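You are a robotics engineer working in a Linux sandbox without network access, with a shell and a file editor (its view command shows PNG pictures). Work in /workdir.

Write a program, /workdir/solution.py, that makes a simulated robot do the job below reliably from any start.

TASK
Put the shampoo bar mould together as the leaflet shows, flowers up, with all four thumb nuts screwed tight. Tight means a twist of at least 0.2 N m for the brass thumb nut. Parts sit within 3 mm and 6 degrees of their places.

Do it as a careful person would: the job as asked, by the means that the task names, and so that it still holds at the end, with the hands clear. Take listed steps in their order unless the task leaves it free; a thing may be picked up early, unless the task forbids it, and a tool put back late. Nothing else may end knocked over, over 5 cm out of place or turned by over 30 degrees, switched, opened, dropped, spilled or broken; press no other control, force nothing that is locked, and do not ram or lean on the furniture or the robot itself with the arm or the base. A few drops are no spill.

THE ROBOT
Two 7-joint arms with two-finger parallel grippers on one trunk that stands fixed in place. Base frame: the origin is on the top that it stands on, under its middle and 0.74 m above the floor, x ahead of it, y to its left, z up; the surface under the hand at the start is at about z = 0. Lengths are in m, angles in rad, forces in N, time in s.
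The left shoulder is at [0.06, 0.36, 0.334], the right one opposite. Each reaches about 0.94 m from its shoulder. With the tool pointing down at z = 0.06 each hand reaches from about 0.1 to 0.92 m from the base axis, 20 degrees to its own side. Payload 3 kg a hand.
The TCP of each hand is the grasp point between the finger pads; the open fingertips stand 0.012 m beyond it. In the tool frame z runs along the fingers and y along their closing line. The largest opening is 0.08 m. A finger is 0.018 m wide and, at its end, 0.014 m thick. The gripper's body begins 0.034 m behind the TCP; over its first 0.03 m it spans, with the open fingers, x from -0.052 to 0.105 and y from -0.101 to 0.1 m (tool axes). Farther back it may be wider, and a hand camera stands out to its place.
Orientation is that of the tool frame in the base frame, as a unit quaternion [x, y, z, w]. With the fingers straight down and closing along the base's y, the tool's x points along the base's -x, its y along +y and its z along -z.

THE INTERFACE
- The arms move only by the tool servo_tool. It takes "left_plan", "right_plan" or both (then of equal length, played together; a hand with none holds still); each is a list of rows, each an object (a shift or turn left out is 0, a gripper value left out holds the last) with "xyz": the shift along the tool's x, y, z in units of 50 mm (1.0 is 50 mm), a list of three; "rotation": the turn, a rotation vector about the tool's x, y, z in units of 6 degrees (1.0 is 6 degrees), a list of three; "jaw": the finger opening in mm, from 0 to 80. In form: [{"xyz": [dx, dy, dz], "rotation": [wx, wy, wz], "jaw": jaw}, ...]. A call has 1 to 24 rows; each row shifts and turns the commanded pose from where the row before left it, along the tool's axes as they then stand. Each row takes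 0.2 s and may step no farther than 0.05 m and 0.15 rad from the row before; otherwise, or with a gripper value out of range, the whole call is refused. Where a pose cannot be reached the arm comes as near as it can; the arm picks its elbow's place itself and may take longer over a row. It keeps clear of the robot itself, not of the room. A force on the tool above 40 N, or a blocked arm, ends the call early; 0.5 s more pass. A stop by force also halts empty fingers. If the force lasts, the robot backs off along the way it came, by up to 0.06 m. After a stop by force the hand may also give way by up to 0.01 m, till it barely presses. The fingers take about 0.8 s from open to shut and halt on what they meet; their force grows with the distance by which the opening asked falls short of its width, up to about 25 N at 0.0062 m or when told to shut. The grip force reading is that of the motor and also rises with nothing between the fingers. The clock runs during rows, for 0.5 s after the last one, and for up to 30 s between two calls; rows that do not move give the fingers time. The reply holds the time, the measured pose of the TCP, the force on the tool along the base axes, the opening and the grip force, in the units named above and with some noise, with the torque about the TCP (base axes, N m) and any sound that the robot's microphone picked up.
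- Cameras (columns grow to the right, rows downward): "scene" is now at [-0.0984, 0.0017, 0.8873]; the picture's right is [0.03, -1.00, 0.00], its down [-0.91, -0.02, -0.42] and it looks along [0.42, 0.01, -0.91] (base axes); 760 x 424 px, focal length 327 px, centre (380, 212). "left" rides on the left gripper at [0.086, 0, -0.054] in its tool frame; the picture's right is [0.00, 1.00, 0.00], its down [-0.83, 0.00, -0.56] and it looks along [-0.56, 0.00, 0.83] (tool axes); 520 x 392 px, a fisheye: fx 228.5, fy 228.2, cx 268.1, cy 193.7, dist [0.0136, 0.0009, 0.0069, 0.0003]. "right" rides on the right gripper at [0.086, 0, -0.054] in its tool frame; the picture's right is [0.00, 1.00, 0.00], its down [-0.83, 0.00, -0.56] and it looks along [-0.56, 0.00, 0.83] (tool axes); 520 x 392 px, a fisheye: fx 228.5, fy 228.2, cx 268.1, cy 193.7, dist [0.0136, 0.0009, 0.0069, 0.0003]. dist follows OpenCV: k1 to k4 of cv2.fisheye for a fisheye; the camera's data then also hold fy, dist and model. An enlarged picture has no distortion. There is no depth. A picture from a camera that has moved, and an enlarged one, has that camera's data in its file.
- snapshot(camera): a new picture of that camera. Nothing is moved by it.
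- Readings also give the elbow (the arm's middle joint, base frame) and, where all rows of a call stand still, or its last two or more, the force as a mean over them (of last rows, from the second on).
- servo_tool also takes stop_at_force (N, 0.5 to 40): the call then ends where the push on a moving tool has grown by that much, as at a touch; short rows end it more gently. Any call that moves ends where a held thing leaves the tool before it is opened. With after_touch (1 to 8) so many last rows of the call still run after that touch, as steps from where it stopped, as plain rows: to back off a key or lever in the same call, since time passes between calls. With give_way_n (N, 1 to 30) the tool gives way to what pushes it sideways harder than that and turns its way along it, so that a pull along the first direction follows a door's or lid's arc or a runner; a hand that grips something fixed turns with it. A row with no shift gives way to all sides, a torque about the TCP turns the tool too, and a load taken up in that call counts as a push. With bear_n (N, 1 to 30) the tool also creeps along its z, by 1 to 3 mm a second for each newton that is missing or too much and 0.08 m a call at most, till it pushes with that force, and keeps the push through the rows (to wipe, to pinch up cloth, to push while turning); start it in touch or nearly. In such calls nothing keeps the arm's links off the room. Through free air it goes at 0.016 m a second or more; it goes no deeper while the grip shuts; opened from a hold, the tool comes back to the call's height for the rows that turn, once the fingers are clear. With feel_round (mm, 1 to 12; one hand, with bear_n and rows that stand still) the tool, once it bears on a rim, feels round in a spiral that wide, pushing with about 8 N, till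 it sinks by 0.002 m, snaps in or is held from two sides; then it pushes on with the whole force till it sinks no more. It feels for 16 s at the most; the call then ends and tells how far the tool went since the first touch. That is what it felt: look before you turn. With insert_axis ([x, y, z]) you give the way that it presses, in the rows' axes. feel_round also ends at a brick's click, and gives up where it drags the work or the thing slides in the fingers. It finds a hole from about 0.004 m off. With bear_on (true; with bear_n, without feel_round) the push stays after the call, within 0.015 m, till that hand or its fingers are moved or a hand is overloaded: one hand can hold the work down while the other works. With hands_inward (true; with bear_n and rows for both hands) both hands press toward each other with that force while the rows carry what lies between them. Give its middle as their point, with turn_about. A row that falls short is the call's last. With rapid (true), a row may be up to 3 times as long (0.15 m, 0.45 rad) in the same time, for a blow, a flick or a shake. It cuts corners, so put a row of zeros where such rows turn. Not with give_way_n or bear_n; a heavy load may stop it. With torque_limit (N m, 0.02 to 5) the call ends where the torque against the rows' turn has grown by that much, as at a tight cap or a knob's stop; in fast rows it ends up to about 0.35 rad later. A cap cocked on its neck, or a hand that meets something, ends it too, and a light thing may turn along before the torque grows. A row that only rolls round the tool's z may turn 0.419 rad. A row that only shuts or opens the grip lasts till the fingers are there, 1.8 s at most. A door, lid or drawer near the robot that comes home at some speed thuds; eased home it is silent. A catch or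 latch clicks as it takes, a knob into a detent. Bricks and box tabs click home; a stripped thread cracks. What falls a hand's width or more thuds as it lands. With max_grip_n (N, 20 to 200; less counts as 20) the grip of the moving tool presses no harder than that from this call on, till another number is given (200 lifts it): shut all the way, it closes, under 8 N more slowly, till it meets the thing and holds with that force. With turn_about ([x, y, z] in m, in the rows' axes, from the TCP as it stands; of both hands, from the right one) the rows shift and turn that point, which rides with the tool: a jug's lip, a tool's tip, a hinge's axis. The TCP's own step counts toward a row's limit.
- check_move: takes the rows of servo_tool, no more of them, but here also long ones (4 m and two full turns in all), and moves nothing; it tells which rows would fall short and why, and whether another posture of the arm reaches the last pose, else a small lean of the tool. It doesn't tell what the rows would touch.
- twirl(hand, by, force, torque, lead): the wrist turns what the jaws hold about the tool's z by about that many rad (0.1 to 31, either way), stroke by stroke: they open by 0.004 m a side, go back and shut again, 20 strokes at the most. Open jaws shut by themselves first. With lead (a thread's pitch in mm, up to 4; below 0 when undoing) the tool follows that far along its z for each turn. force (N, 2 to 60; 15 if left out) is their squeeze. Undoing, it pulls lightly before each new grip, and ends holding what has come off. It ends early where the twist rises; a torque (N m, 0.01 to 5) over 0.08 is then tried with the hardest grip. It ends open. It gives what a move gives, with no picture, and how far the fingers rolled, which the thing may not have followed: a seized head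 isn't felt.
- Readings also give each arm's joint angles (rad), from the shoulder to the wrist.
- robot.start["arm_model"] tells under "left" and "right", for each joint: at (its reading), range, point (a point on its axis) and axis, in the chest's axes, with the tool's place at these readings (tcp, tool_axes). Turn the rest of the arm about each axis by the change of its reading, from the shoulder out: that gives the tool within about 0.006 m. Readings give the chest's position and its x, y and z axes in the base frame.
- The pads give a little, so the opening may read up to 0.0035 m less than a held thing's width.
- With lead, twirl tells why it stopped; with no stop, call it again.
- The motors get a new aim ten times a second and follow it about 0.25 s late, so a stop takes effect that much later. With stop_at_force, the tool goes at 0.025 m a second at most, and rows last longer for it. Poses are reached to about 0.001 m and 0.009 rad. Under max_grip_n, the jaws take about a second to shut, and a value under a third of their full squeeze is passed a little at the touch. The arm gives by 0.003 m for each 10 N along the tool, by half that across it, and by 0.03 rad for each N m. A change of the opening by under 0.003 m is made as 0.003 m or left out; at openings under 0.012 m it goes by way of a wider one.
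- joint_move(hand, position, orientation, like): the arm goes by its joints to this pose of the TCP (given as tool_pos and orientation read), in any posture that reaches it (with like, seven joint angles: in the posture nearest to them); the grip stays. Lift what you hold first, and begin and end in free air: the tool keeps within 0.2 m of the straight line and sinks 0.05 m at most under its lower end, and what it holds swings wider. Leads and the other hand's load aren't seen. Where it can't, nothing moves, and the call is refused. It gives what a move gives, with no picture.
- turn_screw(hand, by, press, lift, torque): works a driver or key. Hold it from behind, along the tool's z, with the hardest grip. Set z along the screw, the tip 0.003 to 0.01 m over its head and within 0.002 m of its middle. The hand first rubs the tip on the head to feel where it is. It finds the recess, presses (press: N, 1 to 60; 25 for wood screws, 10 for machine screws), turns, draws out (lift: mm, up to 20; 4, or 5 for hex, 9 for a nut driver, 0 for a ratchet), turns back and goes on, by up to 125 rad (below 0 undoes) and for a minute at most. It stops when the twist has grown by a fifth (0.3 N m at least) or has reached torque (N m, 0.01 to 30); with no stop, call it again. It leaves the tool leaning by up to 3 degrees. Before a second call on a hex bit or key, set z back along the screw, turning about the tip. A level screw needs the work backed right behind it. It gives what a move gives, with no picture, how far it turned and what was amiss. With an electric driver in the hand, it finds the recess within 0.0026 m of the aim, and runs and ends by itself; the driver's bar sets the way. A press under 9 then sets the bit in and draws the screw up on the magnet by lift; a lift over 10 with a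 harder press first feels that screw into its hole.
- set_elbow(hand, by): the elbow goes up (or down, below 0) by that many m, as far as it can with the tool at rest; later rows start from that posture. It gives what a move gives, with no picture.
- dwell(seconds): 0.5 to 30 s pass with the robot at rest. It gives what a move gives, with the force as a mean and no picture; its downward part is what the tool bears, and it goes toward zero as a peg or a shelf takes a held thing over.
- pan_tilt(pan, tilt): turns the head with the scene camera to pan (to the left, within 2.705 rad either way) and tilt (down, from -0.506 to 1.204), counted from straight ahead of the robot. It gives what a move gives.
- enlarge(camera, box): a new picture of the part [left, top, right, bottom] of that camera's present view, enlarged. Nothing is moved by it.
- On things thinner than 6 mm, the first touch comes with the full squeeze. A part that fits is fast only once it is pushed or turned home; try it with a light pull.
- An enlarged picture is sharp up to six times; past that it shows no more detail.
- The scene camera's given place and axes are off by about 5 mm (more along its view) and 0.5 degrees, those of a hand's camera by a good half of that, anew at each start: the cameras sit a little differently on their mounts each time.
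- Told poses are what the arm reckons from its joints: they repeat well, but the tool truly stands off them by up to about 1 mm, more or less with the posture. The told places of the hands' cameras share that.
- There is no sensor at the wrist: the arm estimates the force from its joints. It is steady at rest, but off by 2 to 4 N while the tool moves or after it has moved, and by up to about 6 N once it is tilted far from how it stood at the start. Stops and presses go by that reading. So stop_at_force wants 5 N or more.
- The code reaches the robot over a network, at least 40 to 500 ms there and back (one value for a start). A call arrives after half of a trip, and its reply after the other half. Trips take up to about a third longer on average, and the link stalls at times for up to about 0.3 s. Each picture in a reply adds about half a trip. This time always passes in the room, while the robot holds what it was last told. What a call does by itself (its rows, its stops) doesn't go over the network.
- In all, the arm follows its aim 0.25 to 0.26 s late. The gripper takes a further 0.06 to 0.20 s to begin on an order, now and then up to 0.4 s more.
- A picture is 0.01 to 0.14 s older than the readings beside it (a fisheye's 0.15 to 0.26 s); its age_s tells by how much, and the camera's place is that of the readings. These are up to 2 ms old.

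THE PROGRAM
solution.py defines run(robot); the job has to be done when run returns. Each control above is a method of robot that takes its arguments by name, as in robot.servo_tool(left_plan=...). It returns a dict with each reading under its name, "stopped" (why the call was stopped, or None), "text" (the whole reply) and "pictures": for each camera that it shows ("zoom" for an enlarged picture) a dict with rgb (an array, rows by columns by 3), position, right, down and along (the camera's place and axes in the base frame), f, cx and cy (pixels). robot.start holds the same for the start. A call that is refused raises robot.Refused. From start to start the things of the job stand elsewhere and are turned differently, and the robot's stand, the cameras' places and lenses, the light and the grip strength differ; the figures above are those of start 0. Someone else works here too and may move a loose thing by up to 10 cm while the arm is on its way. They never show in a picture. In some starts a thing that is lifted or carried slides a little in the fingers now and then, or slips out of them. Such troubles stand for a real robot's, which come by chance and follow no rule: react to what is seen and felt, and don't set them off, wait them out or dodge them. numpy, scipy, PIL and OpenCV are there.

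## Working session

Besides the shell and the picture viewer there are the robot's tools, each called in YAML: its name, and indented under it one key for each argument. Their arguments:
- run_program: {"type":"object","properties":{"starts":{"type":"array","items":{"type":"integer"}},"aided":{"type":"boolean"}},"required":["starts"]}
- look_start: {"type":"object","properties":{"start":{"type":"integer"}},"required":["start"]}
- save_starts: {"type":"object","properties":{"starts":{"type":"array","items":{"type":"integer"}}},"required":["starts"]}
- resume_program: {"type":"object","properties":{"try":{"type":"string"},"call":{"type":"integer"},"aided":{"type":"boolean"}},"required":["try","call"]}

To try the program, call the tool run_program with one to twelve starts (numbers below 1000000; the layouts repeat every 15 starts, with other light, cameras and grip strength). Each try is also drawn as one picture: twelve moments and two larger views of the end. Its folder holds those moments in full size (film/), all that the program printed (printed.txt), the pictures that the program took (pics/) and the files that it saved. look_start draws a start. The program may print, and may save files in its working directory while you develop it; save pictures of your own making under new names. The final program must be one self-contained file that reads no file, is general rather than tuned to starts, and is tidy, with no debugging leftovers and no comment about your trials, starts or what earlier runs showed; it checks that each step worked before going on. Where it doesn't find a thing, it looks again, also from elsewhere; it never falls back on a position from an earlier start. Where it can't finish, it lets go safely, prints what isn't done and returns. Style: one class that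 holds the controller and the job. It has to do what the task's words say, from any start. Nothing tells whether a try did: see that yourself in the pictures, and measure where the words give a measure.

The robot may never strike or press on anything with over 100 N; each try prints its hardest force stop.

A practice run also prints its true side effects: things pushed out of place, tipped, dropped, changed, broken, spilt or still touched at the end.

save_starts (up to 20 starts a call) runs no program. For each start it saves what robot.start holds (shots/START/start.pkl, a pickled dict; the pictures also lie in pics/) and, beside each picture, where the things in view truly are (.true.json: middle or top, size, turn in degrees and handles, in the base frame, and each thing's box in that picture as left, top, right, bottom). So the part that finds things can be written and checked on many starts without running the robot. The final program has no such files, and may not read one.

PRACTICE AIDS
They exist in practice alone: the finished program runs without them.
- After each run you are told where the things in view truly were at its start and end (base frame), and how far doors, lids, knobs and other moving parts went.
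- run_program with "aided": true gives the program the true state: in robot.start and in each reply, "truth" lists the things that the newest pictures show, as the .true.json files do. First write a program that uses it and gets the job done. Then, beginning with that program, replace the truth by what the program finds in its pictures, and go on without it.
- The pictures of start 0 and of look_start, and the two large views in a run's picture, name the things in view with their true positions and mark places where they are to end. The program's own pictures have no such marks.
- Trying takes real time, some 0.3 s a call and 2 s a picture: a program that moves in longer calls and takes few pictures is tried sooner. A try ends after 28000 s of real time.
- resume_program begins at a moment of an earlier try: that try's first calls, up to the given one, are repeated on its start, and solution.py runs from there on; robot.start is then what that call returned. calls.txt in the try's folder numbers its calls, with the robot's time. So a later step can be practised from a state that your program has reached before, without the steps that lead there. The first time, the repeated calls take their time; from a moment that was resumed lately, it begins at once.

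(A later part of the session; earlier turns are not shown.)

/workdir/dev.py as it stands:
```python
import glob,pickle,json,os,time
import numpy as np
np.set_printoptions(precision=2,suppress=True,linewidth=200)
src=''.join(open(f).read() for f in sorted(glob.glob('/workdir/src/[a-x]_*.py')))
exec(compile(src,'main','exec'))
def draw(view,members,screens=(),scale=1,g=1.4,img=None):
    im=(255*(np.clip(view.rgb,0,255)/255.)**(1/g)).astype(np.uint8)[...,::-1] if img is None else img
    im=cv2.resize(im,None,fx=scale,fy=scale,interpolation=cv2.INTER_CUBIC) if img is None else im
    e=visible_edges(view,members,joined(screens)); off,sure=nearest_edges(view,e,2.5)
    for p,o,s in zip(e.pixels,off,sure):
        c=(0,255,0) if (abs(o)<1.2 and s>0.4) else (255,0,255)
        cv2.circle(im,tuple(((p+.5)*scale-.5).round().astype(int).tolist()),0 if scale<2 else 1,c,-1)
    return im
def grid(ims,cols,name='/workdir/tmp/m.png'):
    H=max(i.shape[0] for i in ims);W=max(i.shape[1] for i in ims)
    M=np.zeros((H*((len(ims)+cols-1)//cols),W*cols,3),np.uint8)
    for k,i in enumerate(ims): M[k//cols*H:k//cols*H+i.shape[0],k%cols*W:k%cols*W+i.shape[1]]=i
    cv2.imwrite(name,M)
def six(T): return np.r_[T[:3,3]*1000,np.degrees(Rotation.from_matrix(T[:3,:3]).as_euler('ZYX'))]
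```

```bash
cd /workdir; cat tmp/sv.py; cat show.py; ls runs/022_start161 | head -30; grep -n "MISHAP\|TAKE\|DONE" runs/022_start161/log.txt | cut -c1-260 | tail -30
```

```text
# sv.py rundir view numbers : raw views
from show import *
run=glob.glob('/workdir/runs/'+sys.argv[1]+'*')[0]
ims=[]
for n in sys.argv[2:]:
    p=load(run,int(n)); im=(255*(p['rgb']/255.)**(1/1.4)).astype(np.uint8)[...,::-1].copy()
    s=float(os.environ.get('S',1)); im=cv2.resize(im,None,fx=s,fy=s,interpolation=cv2.INTER_AREA if s<1 else cv2.INTER_CUBIC)
    cv2.putText(im,n,(5,20),0,0.7,(0,255,255),2); ims.append(im)
grid(ims,int(os.environ.get('C',3)))
# show.py run fitnumbers... : draws fits
from dev import *
import sys
def load(run,n):
    p=pickle.load(open(f'{run}/v{n:03d}.pkl','rb')); p['rgb']=cv2.imdecode(p['jpg'],1); return p
def getfit(run,k):
    f=pickle.load(open(run+'/fits.pkl','rb'))[k]
    views=[]
    for n,pose,sc in f['views']:
        v=make_view(load(run,n)); v.tool=v.pose.copy(); v.pose=pose; v.screens=sc; views.append(v)
    return f,views,[(SHAPES[k],a) for k,a in f['members']]
if __name__=='__main__':
    run=glob.glob('/workdir/runs/'+sys.argv[1]+'*')[0]; ims=[]
    for a in sys.argv[2:]:
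        im=None
        for k in a.split('+'):
            f,views,mem=getfit(run,int(k))
            im=draw(views[0],[(s,f['result']@at) for s,at in mem],f['screens'],scale=float(os.environ.get('S',1.5)),img=im)
        ims.append(im)
    grid(ims,int(os.environ.get('C',2)))
calls.txt
film
film.png
fits.pkl
log.txt
pics
printed.txt
solution.py
state027.pkl
state059.pkl
state123.pkl
state146.pkl
state168.pkl
state189.pkl
state210.pkl
state231.pkl
state256.pkl
state281.pkl
state318.pkl
state343.pkl
state364.pkl
state378.pkl
state448.pkl
v001.pkl
v002.pkl
v003.pkl
v004.pkl
v005.pkl
v006.pkl
v007.pkl
392:DONE fill short wall fitted 4 call 168 t 255 real 137 s
393:TAKE long wall [379.2 277.4   8.2  -0.2  -0.1   0.1] left grip [  0.    0.   40.3 180.    0.    0. ] roll 0 cost 1.4 open 26/26 drop 0.0 goal [292.   68.3  27.7  -8.2  -0.1  -0.1]
425:DONE fill long wall fitted 5 call 189 t 279 real 88 s
426:TAKE long wall [379.8 322.8   7.8  -0.4   0.3  -0.1] left grip [ 14.    0.   40.3 180.    0.    0. ] roll 0 cost 1.1 open 26/26 drop 0.0 goal [309.1 182.7  28.6  -8.3  -0.3   0.2]
457:DONE fill long wall fitted 6 call 210 t 302 real 117 s
458:TAKE long divider [508.5 107.2   8.2  93.2   0.3   0.1] left grip [  0.    0.   49.8 180.    0.    0. ] roll -9 cost 8.2 open 18/18 drop 0.0 goal [300.7 125.7  27.5  -8.2   0.1  -0.1]
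489:DONE fill long divider fitted 7 call 231 t 328 real 131 s
490:TAKE short divider [ 438.8 -209.1    8.2   -0.1    0.1   -0.5] left grip [-27.   0.  29. 180.   0.   0.] roll 0 cost 2.7 open 18/18 drop 0.0 goal [274.4 129.6  38.7  81.8   0.1   0. ]
529:DONE fill short divider fitted 8 call 256 t 360 real 154 s
530:TAKE short divider [ 437.2 -255.1    8.2   -0.5   -0.1   -0.3] left grip [27.  0. 29.  0.  0.  0.] roll 0 cost 2.6 open 18/18 drop 0.0 goal [327.7 121.8  38.4 -98.2  -0.2   0. ]
568:DONE fill short divider fitted 9 call 281 t 391 real 167 s
569:TAKE clamp bar [467.2 503.    8.1 161.2   0.   -0.1] left grip [-16.5   0.   18.6 180.   12.    0. ] roll 0 cost 5.9 open 34/34 drop 0.0 goal [202.3 140.   74.4  81.7   0.2   0.1]
582:MISHAP the hand was held up on its way [([0.468, 0.502, 0.014], 161.0, 0), ([0.317, -0.153, 0.014], -90.0, 0)]
601:TAKE clamp bar [469.1 502.3   8.2 157.2   0.2  -0. ] left grip [16.5  0.  16.1  0.  12.   0. ] roll 0 cost 6.5 open 34/34 drop 0.0 goal [202.2 139.4  75.  -97.9  -0.3   0. ]
633:DONE fill clamp bar fitted 10 call 318 t 445 real 199 s
634:TAKE clamp bar [ 318.5 -153.7    8.1   90.     0.    -0.4] left grip [ 14.   0.  17. 180.   0.   0.] roll 0 cost 4.5 open 34/34 drop 0.0 goal [399.1 110.3  75.1  81.7  -0.2  -0.2]
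673:DONE fill clamp bar fitted 11 call 343 t 475 real 122 s
674:TAKE thumb nut [ 279.8 -163.7    8.2   -0.    -0.    -0. ] left grip [ 0.   0.  14.5  0.   0.   0. ] roll 0 cost 0.3 open 40/40 drop 0.0 goal [190.8  64.8  86.4 -98.2  -0.1  -0.1]
705:DONE fill thumb nut fitted 12 call 364 t 501 real 106 s
726:DONE screw thumb nut fitted 12 call 378 t 536 real 178 s
727:TAKE thumb nut [298.8 -27.    8.2   0.   -0.    0. ] right grip [ 0.   0.  14.5 90.   0.   0. ] roll 0 cost 4.0 open 40/40 drop 0.0 goal [213.4 213.7  86.9  -8.6  -0.    0.1]
744:MISHAP the hand was held up on its way [([0.299, -0.027, 0.015], -128.0, 0), ([0.192, -0.1, 0.007], 158.0, 0), ([0.19, 0.063, 0.095], -45.0, 1), ([0.2, -0.165, 0.007], 92.0, 0)]
756:TAKE thumb nut [267.4  -6.9   8.2   0.    0.   -0. ] right grip [  0.    0.   14.5 105.    0.    0. ] roll 0 cost 2.2 open 40/40 drop 0.0 goal [212.1 214.3  86.2  -7.9  -0.6   0.3]
798:MISHAP the thumb nut isn't seen in the hand [([0.213, 0.219, 0.113], -140.0, 170), ([0.192, -0.1, 0.007], 158.0, 0), ([0.19, 0.062, 0.095], -45.0, 1), ([0.2, -0.165, 0.007], 92.0, 0)]
811:MISHAP the thumb nut isn't seen in the hand [([0.211, 0.218, 0.205], -140.0, 170), ([0.192, -0.1, 0.007], 158.0, 0), ([0.19, 0.062, 0.095], -45.0, 1), ([0.2, -0.165, 0.007], 92.0, 0)]
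819:MISHAP no thumb nut is found that can be taken [([0.538, -0.386, 0.592], 116.0, 150), ([0.192, -0.1, 0.007], 158.0, 0), ([0.19, 0.062, 0.095], -45.0, 1), ([0.2, -0.165, 0.007], 92.0, 0)]
826:MISHAP no thumb nut is found that can be taken [([0.538, -0.386, 0.592], 116.0, 150), ([0.192, -0.1, 0.007], 158.0, 0), ([0.19, 0.062, 0.095], -45.0, 1), ([0.2, -0.165, 0.007], 92.0, 0)]
833:MISHAP no thumb nut is found that can be taken [([0.538, -0.386, 0.592], 116.0, 150), ([0.192, -0.1, 0.007], 158.0, 0), ([0.19, 0.062, 0.095], -45.0, 1), ([0.2, -0.165, 0.007], 92.0, 0)]
834:DONE fill thumb nut fitted 12 call 448 t 602 real 301 s
835:DONE clear_away  fitted 12 call 448 t 602 real 0 s
```

```bash
cd /workdir; grep -n "MISHAP\|TAKE\|DONE" runs/022_start163/log.txt | cut -c1-260 | tail -30; echo; grep -n "MISHAP\|TAKE\|DONE\|SURVEY" runs/022_start150/log.txt | cut -c1-260 | tail -30
```

```text
66:DONE set_up  fitted 0 call 27 t 41 real 184 s
67:TAKE flower plate [429.2 -69.8   8.2   0.3  -0.1   0. ] right grip [  0.    0.   14.5 180.    0.    0. ] roll 0 cost 3.3 open 62/62 drop 0.0 goal [302.1  96.2  27.7 -26.3  -0.    0. ]
99:DONE fill flower plate fitted 1 call 47 t 86 real 180 s
100:TAKE flower plate [ 428.6 -147.3    8.4    0.1   -0.1   -0.4] left grip [  0.   0.  17. 180.   0.   0.] roll 0 cost 11.4 open 53/53 drop 6.0 goal [326.2 145.1  28.1 153.8   0.1   0. ]
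138:DONE fill flower plate fitted 2 call 69 t 125 real 152 s
139:TAKE short wall [366.5 373.1   8.1   0.2   0.1   0.1] right grip [  0.   0.  45. 180.   0.   0.] roll 0 cost 3.3 open 26/26 drop 0.0 goal [236.8 157.7  22.3  63.6  -0.1   0. ]
174:DONE fill short wall fitted 3 call 92 t 165 real 184 s
175:TAKE short wall [367.5 419.    8.2   0.3  -0.2   0.2] left grip [ 0.  0. 45.  0.  0.  0.] roll 0 cost 3.0 open 26/26 drop 0.0 goal [ 390.4   83.1   23.2 -116.2    0.2    0. ]
216:DONE fill short wall fitted 4 call 114 t 202 real 158 s
217:TAKE long wall [368.1 326.4   8.3   0.1  -0.   -0.1] left grip [ 0.   0.  40.3  0.   0.   0. ] roll 0 cost 1.8 open 26/26 drop 0.0 goal [287.5  68.3  27.2 153.6   0.1  -0. ]
249:DONE fill long wall fitted 5 call 135 t 236 real 138 s
250:TAKE long wall [367.3 279.    7.7   0.1  -0.2  -0.2] left grip [ 0.   0.  40.3  0.   0.   0. ] roll 0 cost 0.3 open 26/26 drop 0.0 goal [340.1 172.3  27.2 -26.5   0.2  -0. ]
285:DONE fill long wall fitted 6 call 156 t 270 real 139 s
286:TAKE long divider [493.2 111.2   8.2  90.3  -0.1  -0.2] left grip [  0.    0.   49.8 180.    0.    0. ] roll -6 cost 8.0 open 18/18 drop 0.0 goal [313.4 119.7  27.  153.5   0.1  -0. ]
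357:MISHAP the long divider doesn't go in [([0.315, 0.118, 0.066], -26.0, 1)]
440:MISHAP the long divider doesn't go in [([0.311, 0.124, 0.083], 154.0, 12)]
477:TAKE long divider [356.5 310.5   8.2 135.3   0.    0. ] left grip [-14.    0.   39.8 180.    0.    0. ] roll 0 cost 2.1 open 18/18 drop 0.0 goal [314.4 120.3  27.6 153.7  -0.1   0.2]
509:MISHAP the long divider can't be fitted as it is held [([0.32, 0.118, 0.192], -27.0, 0)]
541:TAKE long divider [356.5 310.5   8.2 135.3   0.    0. ] left grip [-14.    0.   39.8 180.    0.    0. ] roll 0 cost 2.1 open 18/18 drop 0.0 goal [314.4 120.3  27.7 153.7  -0.1   0.2]
573:MISHAP the long divider can't be fitted as it is held [([0.321, 0.117, 0.192], -26.0, 0)]
605:TAKE long divider [356.5 310.5   8.2 135.3   0.    0. ] left grip [-14.    0.   39.8 180.    0.    0. ] roll 0 cost 2.1 open 18/18 drop 0.0 goal [314.4 120.3  27.6 153.7  -0.1   0.2]
636:MISHAP the long divider can't be fitted as it is held [([0.318, 0.117, 0.075], -27.0, 6)]
669:MISHAP the long divider can't be fitted as it is held [([0.318, 0.119, 0.191], -26.0, 3)]
670:DONE fill long divider fitted 6 call 338 t 550 real 1404 s
681:DONE clear_away  fitted 6 call 347 t 567 real 58 s

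58:SURVEY missing []
74:DONE set_up  fitted 0 call 27 t 38 real 182 s
75:TAKE flower plate [428.7 -71.1   8.2   0.2  -0.2  -0. ] right grip [  0.    0.   14.5 180.    0.    0. ] roll 0 cost 3.6 open 62/62 drop 0.0 goal [301.   77.1  27.7 166.7  -0.    0. ]
107:DONE fill flower plate fitted 1 call 47 t 84 real 184 s
108:TAKE flower plate [ 428.5 -148.     8.4   -0.    -0.1   -0.5] left grip [ 0.  0. 17.  0.  0.  0.] roll 0 cost 11.3 open 53/57 drop 6.0 goal [313.2 129.6  27.5 166.7   0.   -0.1]
146:DONE fill flower plate fitted 2 call 69 t 122 real 156 s
147:TAKE short wall [367.6 372.1   8.2   0.1  -0.1   0.1] right grip [ 0.  0. 45.  0.  0.  0.] roll 0 cost 3.2 open 26/26 drop 0.0 goal [ 224.6  124.    22.8 -103.4   -0.1    0. ]
220:DONE fill short wall fitted 3 call 112 t 182 real 340 s
221:TAKE short wall [368.  417.5   7.7   0.1  -0.2   0.3] left grip [  0.   0.  45. 180.   0.   0.] roll 0 cost 2.8 open 26/26 drop 0.0 goal [389.7  84.3  23.2  76.7  -0.   -0.2]
257:DONE fill short wall fitted 4 call 134 t 219 real 153 s
258:TAKE long wall [367.9 280.1   8.2   0.1  -0.1   0.2] left grip [  0.    0.   40.3 180.    0.    0. ] roll 0 cost 1.6 open 26/26 drop 0.0 goal [292.9  47.6  27.5 -13.4  -0.1   0. ]
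290:DONE fill long wall fitted 5 call 155 t 249 real 117 s
291:TAKE long wall [368.2 326.5   7.9   0.    0.   -0. ] left grip [  0.    0.   40.3 180.    0.    0. ] roll 0 cost 0.4 open 26/26 drop 0.0 goal [320.8 161.3  27.9 -13.4  -0.   -0.1]
306:MISHAP the arm was held up on its way [([0.293, 0.048, 0.051], -13.0, 0), ([0.368, 0.326, 0.031], 0.0, 0)]
511:SURVEY missing ['long wall']
521:MISHAP no long wall is found that can be taken [([0.293, 0.048, 0.051], -13.0, 0), ([0.367, 0.311, 0.014], -3.0, 90)]
752:SURVEY missing ['long wall']
762:MISHAP no long wall is found that can be taken [([0.293, 0.048, 0.051], -13.0, 0), ([0.367, 0.311, 0.014], -3.0, 90)]
964:SURVEY missing ['long wall']
974:MISHAP no long wall is found that can be taken [([0.293, 0.048, 0.051], -13.0, 0), ([0.367, 0.311, 0.014], -3.0, 90)]
1193:SURVEY missing ['long wall']
1203:MISHAP no long wall is found that can be taken [([0.293, 0.048, 0.051], -13.0, 0), ([0.367, 0.311, 0.014], -3.0, 90)]
1435:SURVEY missing ['long wall']
1445:MISHAP no long wall is found that can be taken [([0.293, 0.048, 0.051], -13.0, 0), ([0.367, 0.311, 0.014], -3.0, 90)]
1446:DONE fill long wall fitted 5 call 323 t 686 real 1321 s
1448:DONE clear_away  fitted 5 call 324 t 701 real 24 s
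```

```bash
cd /workdir; sed -n 727,812p runs/022_start161/log.txt | cut -c1-300
```

```text
TAKE thumb nut [298.8 -27.    8.2   0.   -0.    0. ] right grip [ 0.   0.  14.5 90.   0.   0. ] roll 0 cost 4.0 open 40/40 drop 0.0 goal [213.4 213.7  86.9  -8.6  -0.    0.1]
  379 537.8s servo l [191.2  63.1 210.1   7.3   0.    0. ] w 34.3 F [-1.6 -0.4 -0.3] T [0.0, -0.08, -0.03]  
  380 541.0s joint l [533.9 387.3 598.4  -2.4   4.6  -8.8] w 34.3 F [0.4 1.2 0.9] T [-0.09, -0.04, -0.06]  
  381 544.4s joint r [299.  -27.1 210.6  89.8   0.1   0.1] w 25.9 F [ 0.5  3.1 -0.2] T [-0.36, 0.14, -0.09]  
  382 545.9s servo r [299.5 -27.1  83.   89.8   0.2   0.1] w 48.1 F [0.8 1.  1.2] T [-0.25, 0.23, 0.1]  
    fit#360 v116 measure_loose thumb nut [299.7 -27.4   8.3   0.   -0.    0. ] d [ 0.9 -0.5  0.   0.  -0.  -0. ] sup 0.58 sure 0.40 n 46 truth-est [-0.7  0.4 -0.3] yaw 52.0 tilt 0
    fit#361 v116 measure_loose thumb nut [299.6 -27.5   8.3  -0.   -0.    0. ] d [ 9.9 -0.   0.1  0.  -0.  -0. ] sup 0.61 sure 0.45 n 46 truth-est [-0.6  0.5 -0.3] yaw 52.0 tilt 0
    fit#362 v116 measure_loose thumb nut [299.6 -27.5   8.3   0.   -0.    0. ] d [ 5.  -0.1  0.   0.  -0.   0. ] sup 0.59 sure 0.43 n 46 truth-est [-0.6  0.5 -0.3] yaw 52.0 tilt 0
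    fit#363 v116 measure_loose thumb nut [299.7 -27.5   8.3  -0.   -0.    0. ] d [-5. -0.  0.  0. -0. -0.] sup 0.60 sure 0.44 n 45 truth-est [-0.7  0.5 -0.3] yaw 52.0 tilt 0
    fit#364 v116 measure_loose thumb nut [299.8 -27.5   8.3  -0.   -0.    0. ] d [-9.9 -0.   0.   0.  -0.  -0. ] sup 0.60 sure 0.44 n 45 truth-est [-0.8  0.5 -0.3] yaw 52.0 tilt 0
  384 547.5s servo r [299.7 -27.9  47.6  89.8   0.2   0.1] w 40.0 F [-0.5  1.3 -0.3] T [-0.17, -0.11, -0.05]  
    fit#365 v117 measure_loose thumb nut [299.8 -28.    8.3   0.   -0.    0. ] d [ 0.1 -0.6  0.  -0.  -0.  -0. ] sup 0.89 sure 0.86 n 49 truth-est [-0.8  1.  -0.3] yaw 52.0 tilt 0
    fit#366 v117 measure_loose thumb nut [299.8 -28.    8.3  -0.   -0.   -0. ] d [ 0.1 -0.5  0.  -0.  -0.  -0. ] sup 0.87 sure 0.84 n 49 truth-est [-0.8  1.  -0.3] yaw 52.0 tilt 0
  386 549.2s servo r [300.1 -28.1  22.7  89.8   0.1   0.1] w 40.0 F [2.2 2.2 0.1] T [-0.25, 0.32, -0.03] {'stop_at_force': 8} 
  387 550.4s servo r [300.  -28.   22.9  89.8   0.2   0.1] w 24.3 F [ 1.4  0.8 -1. ] T [-0.15, 0.2, -0.09]  
  388 551.7s servo r [300.2 -27.9  37.9  89.8   0.2   0.1] w 24.3 F [ 1.1  2.  -1.6] T [-0.25, 0.17, -0.1] {'stop_at_force': 15} 
  389 552.9s servo r [299.6 -28.4  82.9  89.8   0.    0. ] w 0.0 F [ 0.8  2.2 -0.7] T [-0.21, 0.07, -0.14]  STOP stopped in row 2 (right hand): the held thing left the tool; the commanded pose is now the measured one
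MISHAP the hand was held up on its way [([0.299, -0.027, 0.015], -128.0, 0), ([0.192, -0.1, 0.007], 158.0, 0), ([0.19, 0.063, 0.095], -45.0, 1), ([0.2, -0.165, 0.007], 92.0, 0)]
  390 554.0s servo r [299.6 -28.3  82.8  89.8   0.    0. ] w 5.9 F [ 0.8  2.2 -0.8] T [-0.21, 0.07, -0.13]  
  391 555.2s servo r [300.  -28.5 210.6  89.8  -0.1  -0.1] w 5.9 F [0.1 1.2 0. ] T [-0.3, 0.1, -0.07]  
  392 558.0s joint r [ 533.7 -387.   598.9    2.5    4.3    8.9] w 5.9 F [1.6 2.7 0.2] T [-0.41, 0.12, -0.04]  
    fit#367 v118,119,120,121 find_base base [301.7 125.3   8.4  -7.9  -0.6   0.3] d [ 0.5  1.8  0.2  0.2 -0.7  0.6] sup 0.86 sure 0.82 n 2062 truth-est [-1.1 -0.1 -0.4] yaw -0.1 tilt 1
    fit#368 v118,119,120,121 find_part thumb nut [ 201.4 -166.3    0.    -0.    -0.     0. ] d [ 3.4 -2.3  0.   0.  -0.  -0. ] sup 0.85 sure 0.84 n 35 truth-est [-1.4  1.3 -0. ] yaw -88.0 tilt 0
    fit#369 v118,119,120,121 find_part thumb nut [ 193.4 -101.4    0.     0.    -0.    -0. ] d [ 3.4 -1.4  0.  -0.  -0.   0. ] sup 0.87 sure 0.81 n 35 truth-est [-1.4  1.4 -0. ] yaw -22.0 tilt 0
    fit#370 v118,119,120,121 find_part thumb nut [267.4  -6.9   8.2   0.    0.   -0. ] d [ 1.4 -0.9  0.  -0.   0.   0. ] sup 0.89 sure 0.83 n 73 truth-est [ 0.6  0.9 -0.2] yaw 50.0 tilt 180
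SURVEY missing []
      thumb nut [ 201.4 -166.3    0.    -0.    -0.     0. ] truth-est [-1.4  1.3 -0. ] yaw -88.0 tilt 0
      thumb nut [ 193.4 -101.4    0.     0.    -0.    -0. ] truth-est [-1.4  1.4 -0. ] yaw -22.0 tilt 0
      thumb nut [267.4  -6.9   8.2   0.    0.   -0. ] truth-est [ 0.6  0.9 -0.2] yaw 50.0 tilt 180
TAKE thumb nut [267.4  -6.9   8.2   0.    0.   -0. ] right grip [  0.    0.   14.5 105.    0.    0. ] roll 0 cost 2.2 open 40/40 drop 0.0 goal [212.1 214.3  86.2  -7.9  -0.6   0.3]
  398 563.3s joint r [267.3  -7.1 209.9 104.8   0.2   0. ] w 5.9 F [ 1.5  1.4 -0.3] T [-0.15, 0.18, 0.0]  
  399 564.9s servo r [267.2  -6.9  83.  104.8   0.2   0. ] w 48.3 F [ 0.3  1.8 -1.1] T [-0.34, -0.03, -0.04]  
    fit#371 v122 measure_loose thumb nut [270.3 -10.6   8.3  -0.    0.1   0.1] d [ 2.9 -3.8  0.1  0.1  0.1 -0. ] sup 0.70 sure 0.70 n 47 truth-est [-2.3  4.6 -0.3] yaw 50.0 tilt 180
  401 566.4s servo r [270.8 -10.9  48.6 104.8   0.2   0. ] w 40.5 F [ 0.8  1.6 -0.3] T [-0.24, 0.19, 0.04]  
    fit#372 v123 measure_loose thumb nut [270.  -10.5   8.   -0.   -0.   -0.1] d [-0.3  0.1 -0.2 -0.2 -0.1  0. ] sup 0.74 sure 0.74 n 49 truth-est [-2.   4.5 -0. ] yaw 50.0 tilt 180
    fit#373 v123 measure_loose thumb nut [270.  -10.5   8.   -0.   -0.   -0.1] d [-0.2  0.1 -0.2 -0.2 -0.1  0. ] sup 0.72 sure 0.72 n 49 truth-est [-2.   4.5 -0. ] yaw 50.0 tilt 180
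  403 568.3s servo r [270.7 -11.   22.5 104.8   0.2   0. ] w 40.5 F [1.1 1.8 0.7] T [-0.32, 0.15, -0.01] {'stop_at_force': 8} 
  404 569.3s servo r [270.8 -10.9  22.6 104.8   0.2   0. ] w 25.1 F [1.2 1.8 0.8] T [-0.31, 0.14, -0.02]  
  405 570.6s servo r [270.4 -10.8  37.7 104.8   0.2   0. ] w 25.1 F [ 0.1  1.9 -1.4] T [-0.3, 0.02, -0.28] {'stop_at_force': 15} 
  406 571.5s servo r [270.4 -10.8  83.2 104.8   0.2   0. ] w 25.1 F [ 0.3  2.2 -1.7] T [-0.37, 0.1, 0.03]  
  407 572.7s servo r [270.4 -11.  210.6 104.8   0.2   0. ] w 25.1 F [ 1.5  2.  -2.1] T [-0.39, 0.19, -0.07]  
  408 574.5s joint r [212.2 214.5 209.9  97.1  -0.   -0.7] w 25.1 F [ 1.4  0.6 -0.8] T [-0.07, 0.16, -0.2]  
    fit#374 v124 measure_base base [301.8 125.5   7.6  -7.9   0.    0.1] d [ 0.1  0.2 -0.6  0.1  0.   0.1] sup 0.71 sure 0.68 n 856 truth-est [-1.8 -0.4  0.5] yaw -0.1 tilt 1
    fit#375 v124 measure_held thumb nut [212.6 215.3 194.1  -7.9  -0.7  -0.1] d [-0.7 -0.3  1.3 -0.1  0.3 -0. ] sup 0.46 sure 0.45 n 47 truth-est [-1.5  4.7  1.9] yaw 49.9 tilt 179
    fit#376 v124 measure_held thumb nut [212.5 216.6 193.1  -7.9  -0.7  -0.2] d [-2.  -0.4  2.3 -0.1  0.5 -0. ] sup 0.51 sure 0.48 n 46 truth-est [-1.5  3.3  2.9] yaw 49.9 tilt 179
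  410 576.3s servo r [212.8 213.1 120.4  97.1  -0.5  -0.2] w 25.1 F [ 0.9  1.8 -1. ] T [-0.31, 0.14, -0.16]  
    fit#377 v125 measure_base base [301.8 125.    8.   -8.   -0.2   0. ] d [ 0.1 -0.5 -0.2  0.  -0.2 -0.1] sup 0.70 sure 0.67 n 928 truth-est [-1.7 -0.   0.1] yaw -0.0 tilt 1
    fit#378 v125 measure_held thumb nut [213.1 213.9 104.8  -7.9   0.    0.4] d [-0.6 -0.3  1.1 -0.1  0.2 -0. ] sup 0.52 sure 0.50 n 47 truth-est [-1.1  4.2  1.2] yaw 49.9 tilt 179
    fit#379 v125 measure_held thumb nut [213.  215.  103.9  -7.9  -0.1   0.1] d [-1.7 -0.4  2.  -0.1  0.5  0. ] sup 0.53 sure 0.50 n 46 truth-est [-1.   3.   2.1] yaw 49.9 tilt 179
  412 577.4s servo r [212.9 213.3 116.9  97.1  -0.5  -0.2] w 25.1 F [ 0.5  2.6 -0.1] T [-0.43, 0.1, -0.05]  
  413 578.7s servo r [213.5 214.1 111.9  97.   -0.6  -0.3] w 25.1 F [ 0.1  1.9 -0.8] T [-0.27, 0.0, -0.04] {'stop_at_force': 9} STOP stopped in row 4 (right hand): the force on the tool changed by as much as was asked; the commanded pose now l
    fit#380 v126 measure_base base [301.8 125.6   8.2  -8.   -0.3   0.1] d [-0.1  0.6 -0.   0.  -0.3  0. ] sup 0.69 sure 0.68 n 881 truth-est [-1.6 -0.6 -0.1] yaw -0.0 tilt 1
    fit#381 v126 measure_held thumb nut [213.3 215.2  96.5  -8.   -0.6  -1. ] d [-1.   0.2  0.9  0.   1.7  0. ] sup 0.37 sure 0.35 n 47 truth-est [-0.2  3.6  1.5] yaw 49.0 tilt 168
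    fit#382 v126 measure_held thumb nut [213.5 213.3  98.3  -7.7  -3.3 -10.8] d [ 1.   0.2 -1.   0.1 11.9  0. ] sup 0.57 sure 0.46 n 44 truth-est [-0.3  4.4 -0.2] yaw 48.7 tilt 168
  415 581.2s servo r [211.9 217.  109.9  97.1  -0.2  -0.4] w 25.1 F [ 0.6 -0.1  6.9] T [-0.1, 0.09, -0.1] {'bear_n': 8} 
    fit#383 v127 measure_base base [301.8 125.4   8.   -8.   -0.2  -0. ] d [-0.  -0.2 -0.2 -0.1 -0.2 -0.1] sup 0.69 sure 0.68 n 836 truth-est [-0.6 -0.4  0. ] yaw 0.0 tilt 1
    fit#384 v127 measure_held thumb nut [212.1 215.4  96.5  -7.7  -3.3 -11.1] d [ 0.8 -0.1 -0.1 -0.  -0.   0. ] sup 0.52 sure 0.52 n 44 truth-est [-0.9  5.3 -0.3] yaw 47.7 tilt 162
    fit#385 v127 measure_held thumb nut [212.1 215.3  96.5  -7.7  -3.4 -11.1] d [ 0.8 -0.1 -0.2 -0.1  0.   0. ] sup 0.52 sure 0.52 n 44 truth-est [-0.9  5.3 -0.4] yaw 47.7 tilt 162
  417 583.7s servo r [212.1 217.6 108.8  97.1  -0.4  -0.3] w 25.1 F [-1.6  1.9  7.2] T [-0.09, 0.08, -0.14] {'bear_n': 8} 
    fit#386 v128 measure_base base [301.8 125.2   7.9  -8.1  -0.2  -0. ] d [ 0.1 -0.2 -0.3 -0.  -0.2 -0.1] sup 0.67 sure 0.65 n 796 truth-est [-0.7 -0.2  0.2] yaw 0.1 tilt 1
    fit#387 v128 measure_held thumb nut [211.9 217.4  95.   -7.5  -4.  -13.6] d [-0.7  0.2  0.2  0.   2.7  0. ] sup 0.51 sure 0.52 n 43 truth-est [-0.6  3.9  0.2] yaw 45.5 tilt 156
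    fit#388 v128 measure_held thumb nut [212.1 216.3  95.5  -7.4  -4.4 -15.2] d [ 0.4  0.  -0.3 -0.   4.3  0. ] sup 0.54 sure 0.51 n 42 truth-est [-0.9  4.8 -0.3] yaw 45.4 tilt 156
  419 586.1s servo r [213.9 215.6 109.4  97.1  -0.7  -0.3] w 25.1 F [-2.6  8.5  7.2] T [-0.17, 0.18, -0.14] {'bear_n': 8} 
    fit#389 v129 measure_base base [302.1 124.8   8.   -8.   -0.3   0. ] d [ 0.3 -0.4 -0.2  0.  -0.3  0.1] sup 0.66 sure 0.65 n 847 truth-est [-0.9 -0.8  0.1] yaw 0.0 tilt 1
    fit#390 v129 measure_held thumb nut [213.7 215.5  95.6  -7.5  -4.  -13.5] d [-0.7  0.1  0.2 -0.   2.9 -0. ] sup 0.46 sure 0.44 n 42 truth-est [-0.4  3.9  0.6] yaw 45.5 tilt 156
    fit#391 v129 measure_held thumb nut [213.9 214.1  96.3  -7.3  -4.5 -15.4] d [ 0.7  0.1 -0.5  0.   4.9  0. ] sup 0.47 sure 0.45 n 42 truth-est [-0.6  5.  -0.1] yaw 45.3 tilt 156
  421 587.4s servo r [214.8 211.5 114.7  97.1  -0.1  -0.2] w 25.1 F [ 0.6  2.1 -0.4] T [-0.32, 0.25, -0.16]  
  422 588.8s servo r [214.2 212.  117.9  97.2 -14.8  -0.4] w 25.1 F [ 1.1  0.8 -0.7] T [-0.21, 0.14, -0.16]  
    fit#392 v130 measure_base base [302.3 125.2   7.9  -7.8  -0.4   0.2] d [ 0.2  0.4 -0.3  0.2 -0.4  0.2] sup 0.68 sure 0.64 n 765 truth-est [-1.  -1.1  0.1] yaw -0.2 tilt 1
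    fit#393 v130 measure_held thumb nut [213.4 215.7 105.7  -7.9   0.3   3.1] d [-1.5  0.3 -0.7  0.  -0.   0. ] sup 0.37 sure 0.37 n 43 truth-est [-0.3  3.7  0.4] yaw 47.9 tilt 170
    fit#394 v130 measure_held thumb nut [213.5 214.8 105.9  -7.9   0.1   2.5] d [-0.6  0.3 -1.2  0.   0.5 -0. ] sup 0.42 sure 0.42 n 43 truth-est [-0.5  4.5  0.1] yaw 47.9 tilt 170
MISHAP the thumb nut isn't seen in the hand [([0.213, 0.219, 0.113], -140.0, 170), ([0.192, -0.1, 0.007], 158.0, 0), ([0.19, 0.062, 0.095], -45.0, 1), ([0.2, -0.165, 0.007], 92.0, 0)]
  424 590.2s servo r [214.  210.8 209.3  97.2 -14.7  -0.4] w 25.1 F [ 0.7  1.4 -1. ] T [-0.22, 0.1, -0.1]  
  425 593.5s joint r [ 533.8 -385.6  597.8    2.3    4.7    8.8] w 25.1 F [ 1.3  1.5 -0.5] T [-0.21, 0.18, -0.04]  
    fit#395 v131,132,133,134 find_base base [301.8 125.    8.4  -7.9  -0.6   0.3] d [-0.5 -0.2  0.2  0.2 -0.7 -0.1] sup 0.86 sure 0.81 n 2067 truth-est [-0.3 -0.9 -0.3] yaw -0.1 tilt 1
    fit#396 v131,132,133,134 find_part thumb nut [ 201.3 -166.4    0.    -0.    -0.    -0. ] d [ 3.3 -2.4  0.  -0.  -0.  -0. ] sup 0.81 sure 0.79 n 35 truth-est [-1.3  1.4 -0. ] yaw -88.0 tilt 0
    fit#397 v131,132,133,134 find_part thumb nut [ 193.4 -101.3    0.     0.    -0.    -0. ] d [ 3.4 -1.3  0.  -0.  -0.   0. ] sup 0.89 sure 0.84 n 35 truth-est [-1.4  1.3 -0. ] yaw -22.0 tilt 0
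SURVEY missing []
      thumb nut [ 201.3 -166.4    0.    -0.    -0.    -0. ] truth-est [-1.3  1.4 -0. ] yaw -88.0 tilt 0
      thumb nut [ 193.4 -101.3    0.     0.    -0.    -0. ] truth-est [-1.4  1.3 -0. ] yaw -22.0 tilt 0
  431 599.0s joint r [212.4 210.9 210.4  97.5 -15.   -0.6] w 25.1 F [ 0.9  1.2 -0.6] T [-0.12, 0.19, -0.11]  
    fit#398 v135 measure_base base [301.9 125.2   7.9  -7.8  -0.1   0. ] d [ 0.1  0.1 -0.3  0.  -0.1  0.1] sup 0.78 sure 0.77 n 647 truth-est [-0.9 -1.1  0.1] yaw -0.2 tilt 1
    fit#399 v135 measure_held thumb nut [212.  213.7 197.1  -7.7  -0.3   1.5] d [-0.3  0.   0.  -0.   1.9  0. ] sup 0.39 sure 0.39 n 43 truth-est [-0.9  4.5  0.9] yaw 47.7 tilt 170
    fit#400 v135 measure_held thumb nut [212.2 212.3 197.4  -7.7  -0.9  -0.6] d [ 1.1  0.  -0.6 -0.   4.   0. ] sup 0.42 sure 0.40 n 42 truth-est [-1.1  5.6  0.6] yaw 47.7 tilt 170
MISHAP the thumb nut isn't seen in the hand [([0.211, 0.218, 0.205], -140.0, 170), ([0.192, -0.1, 0.007], 158.0, 0), ([0.19, 0.062, 0.095], -45.0, 1), ([0.2, -0.165, 0.007], 92.0, 0)]
  433 602.0s joint r [ 533.8 -388.2  599.     2.2    4.7    8.9] w 24.6 F [0.9 1.9 0.2] T [-0.16, 0.12, 0.07]  
```

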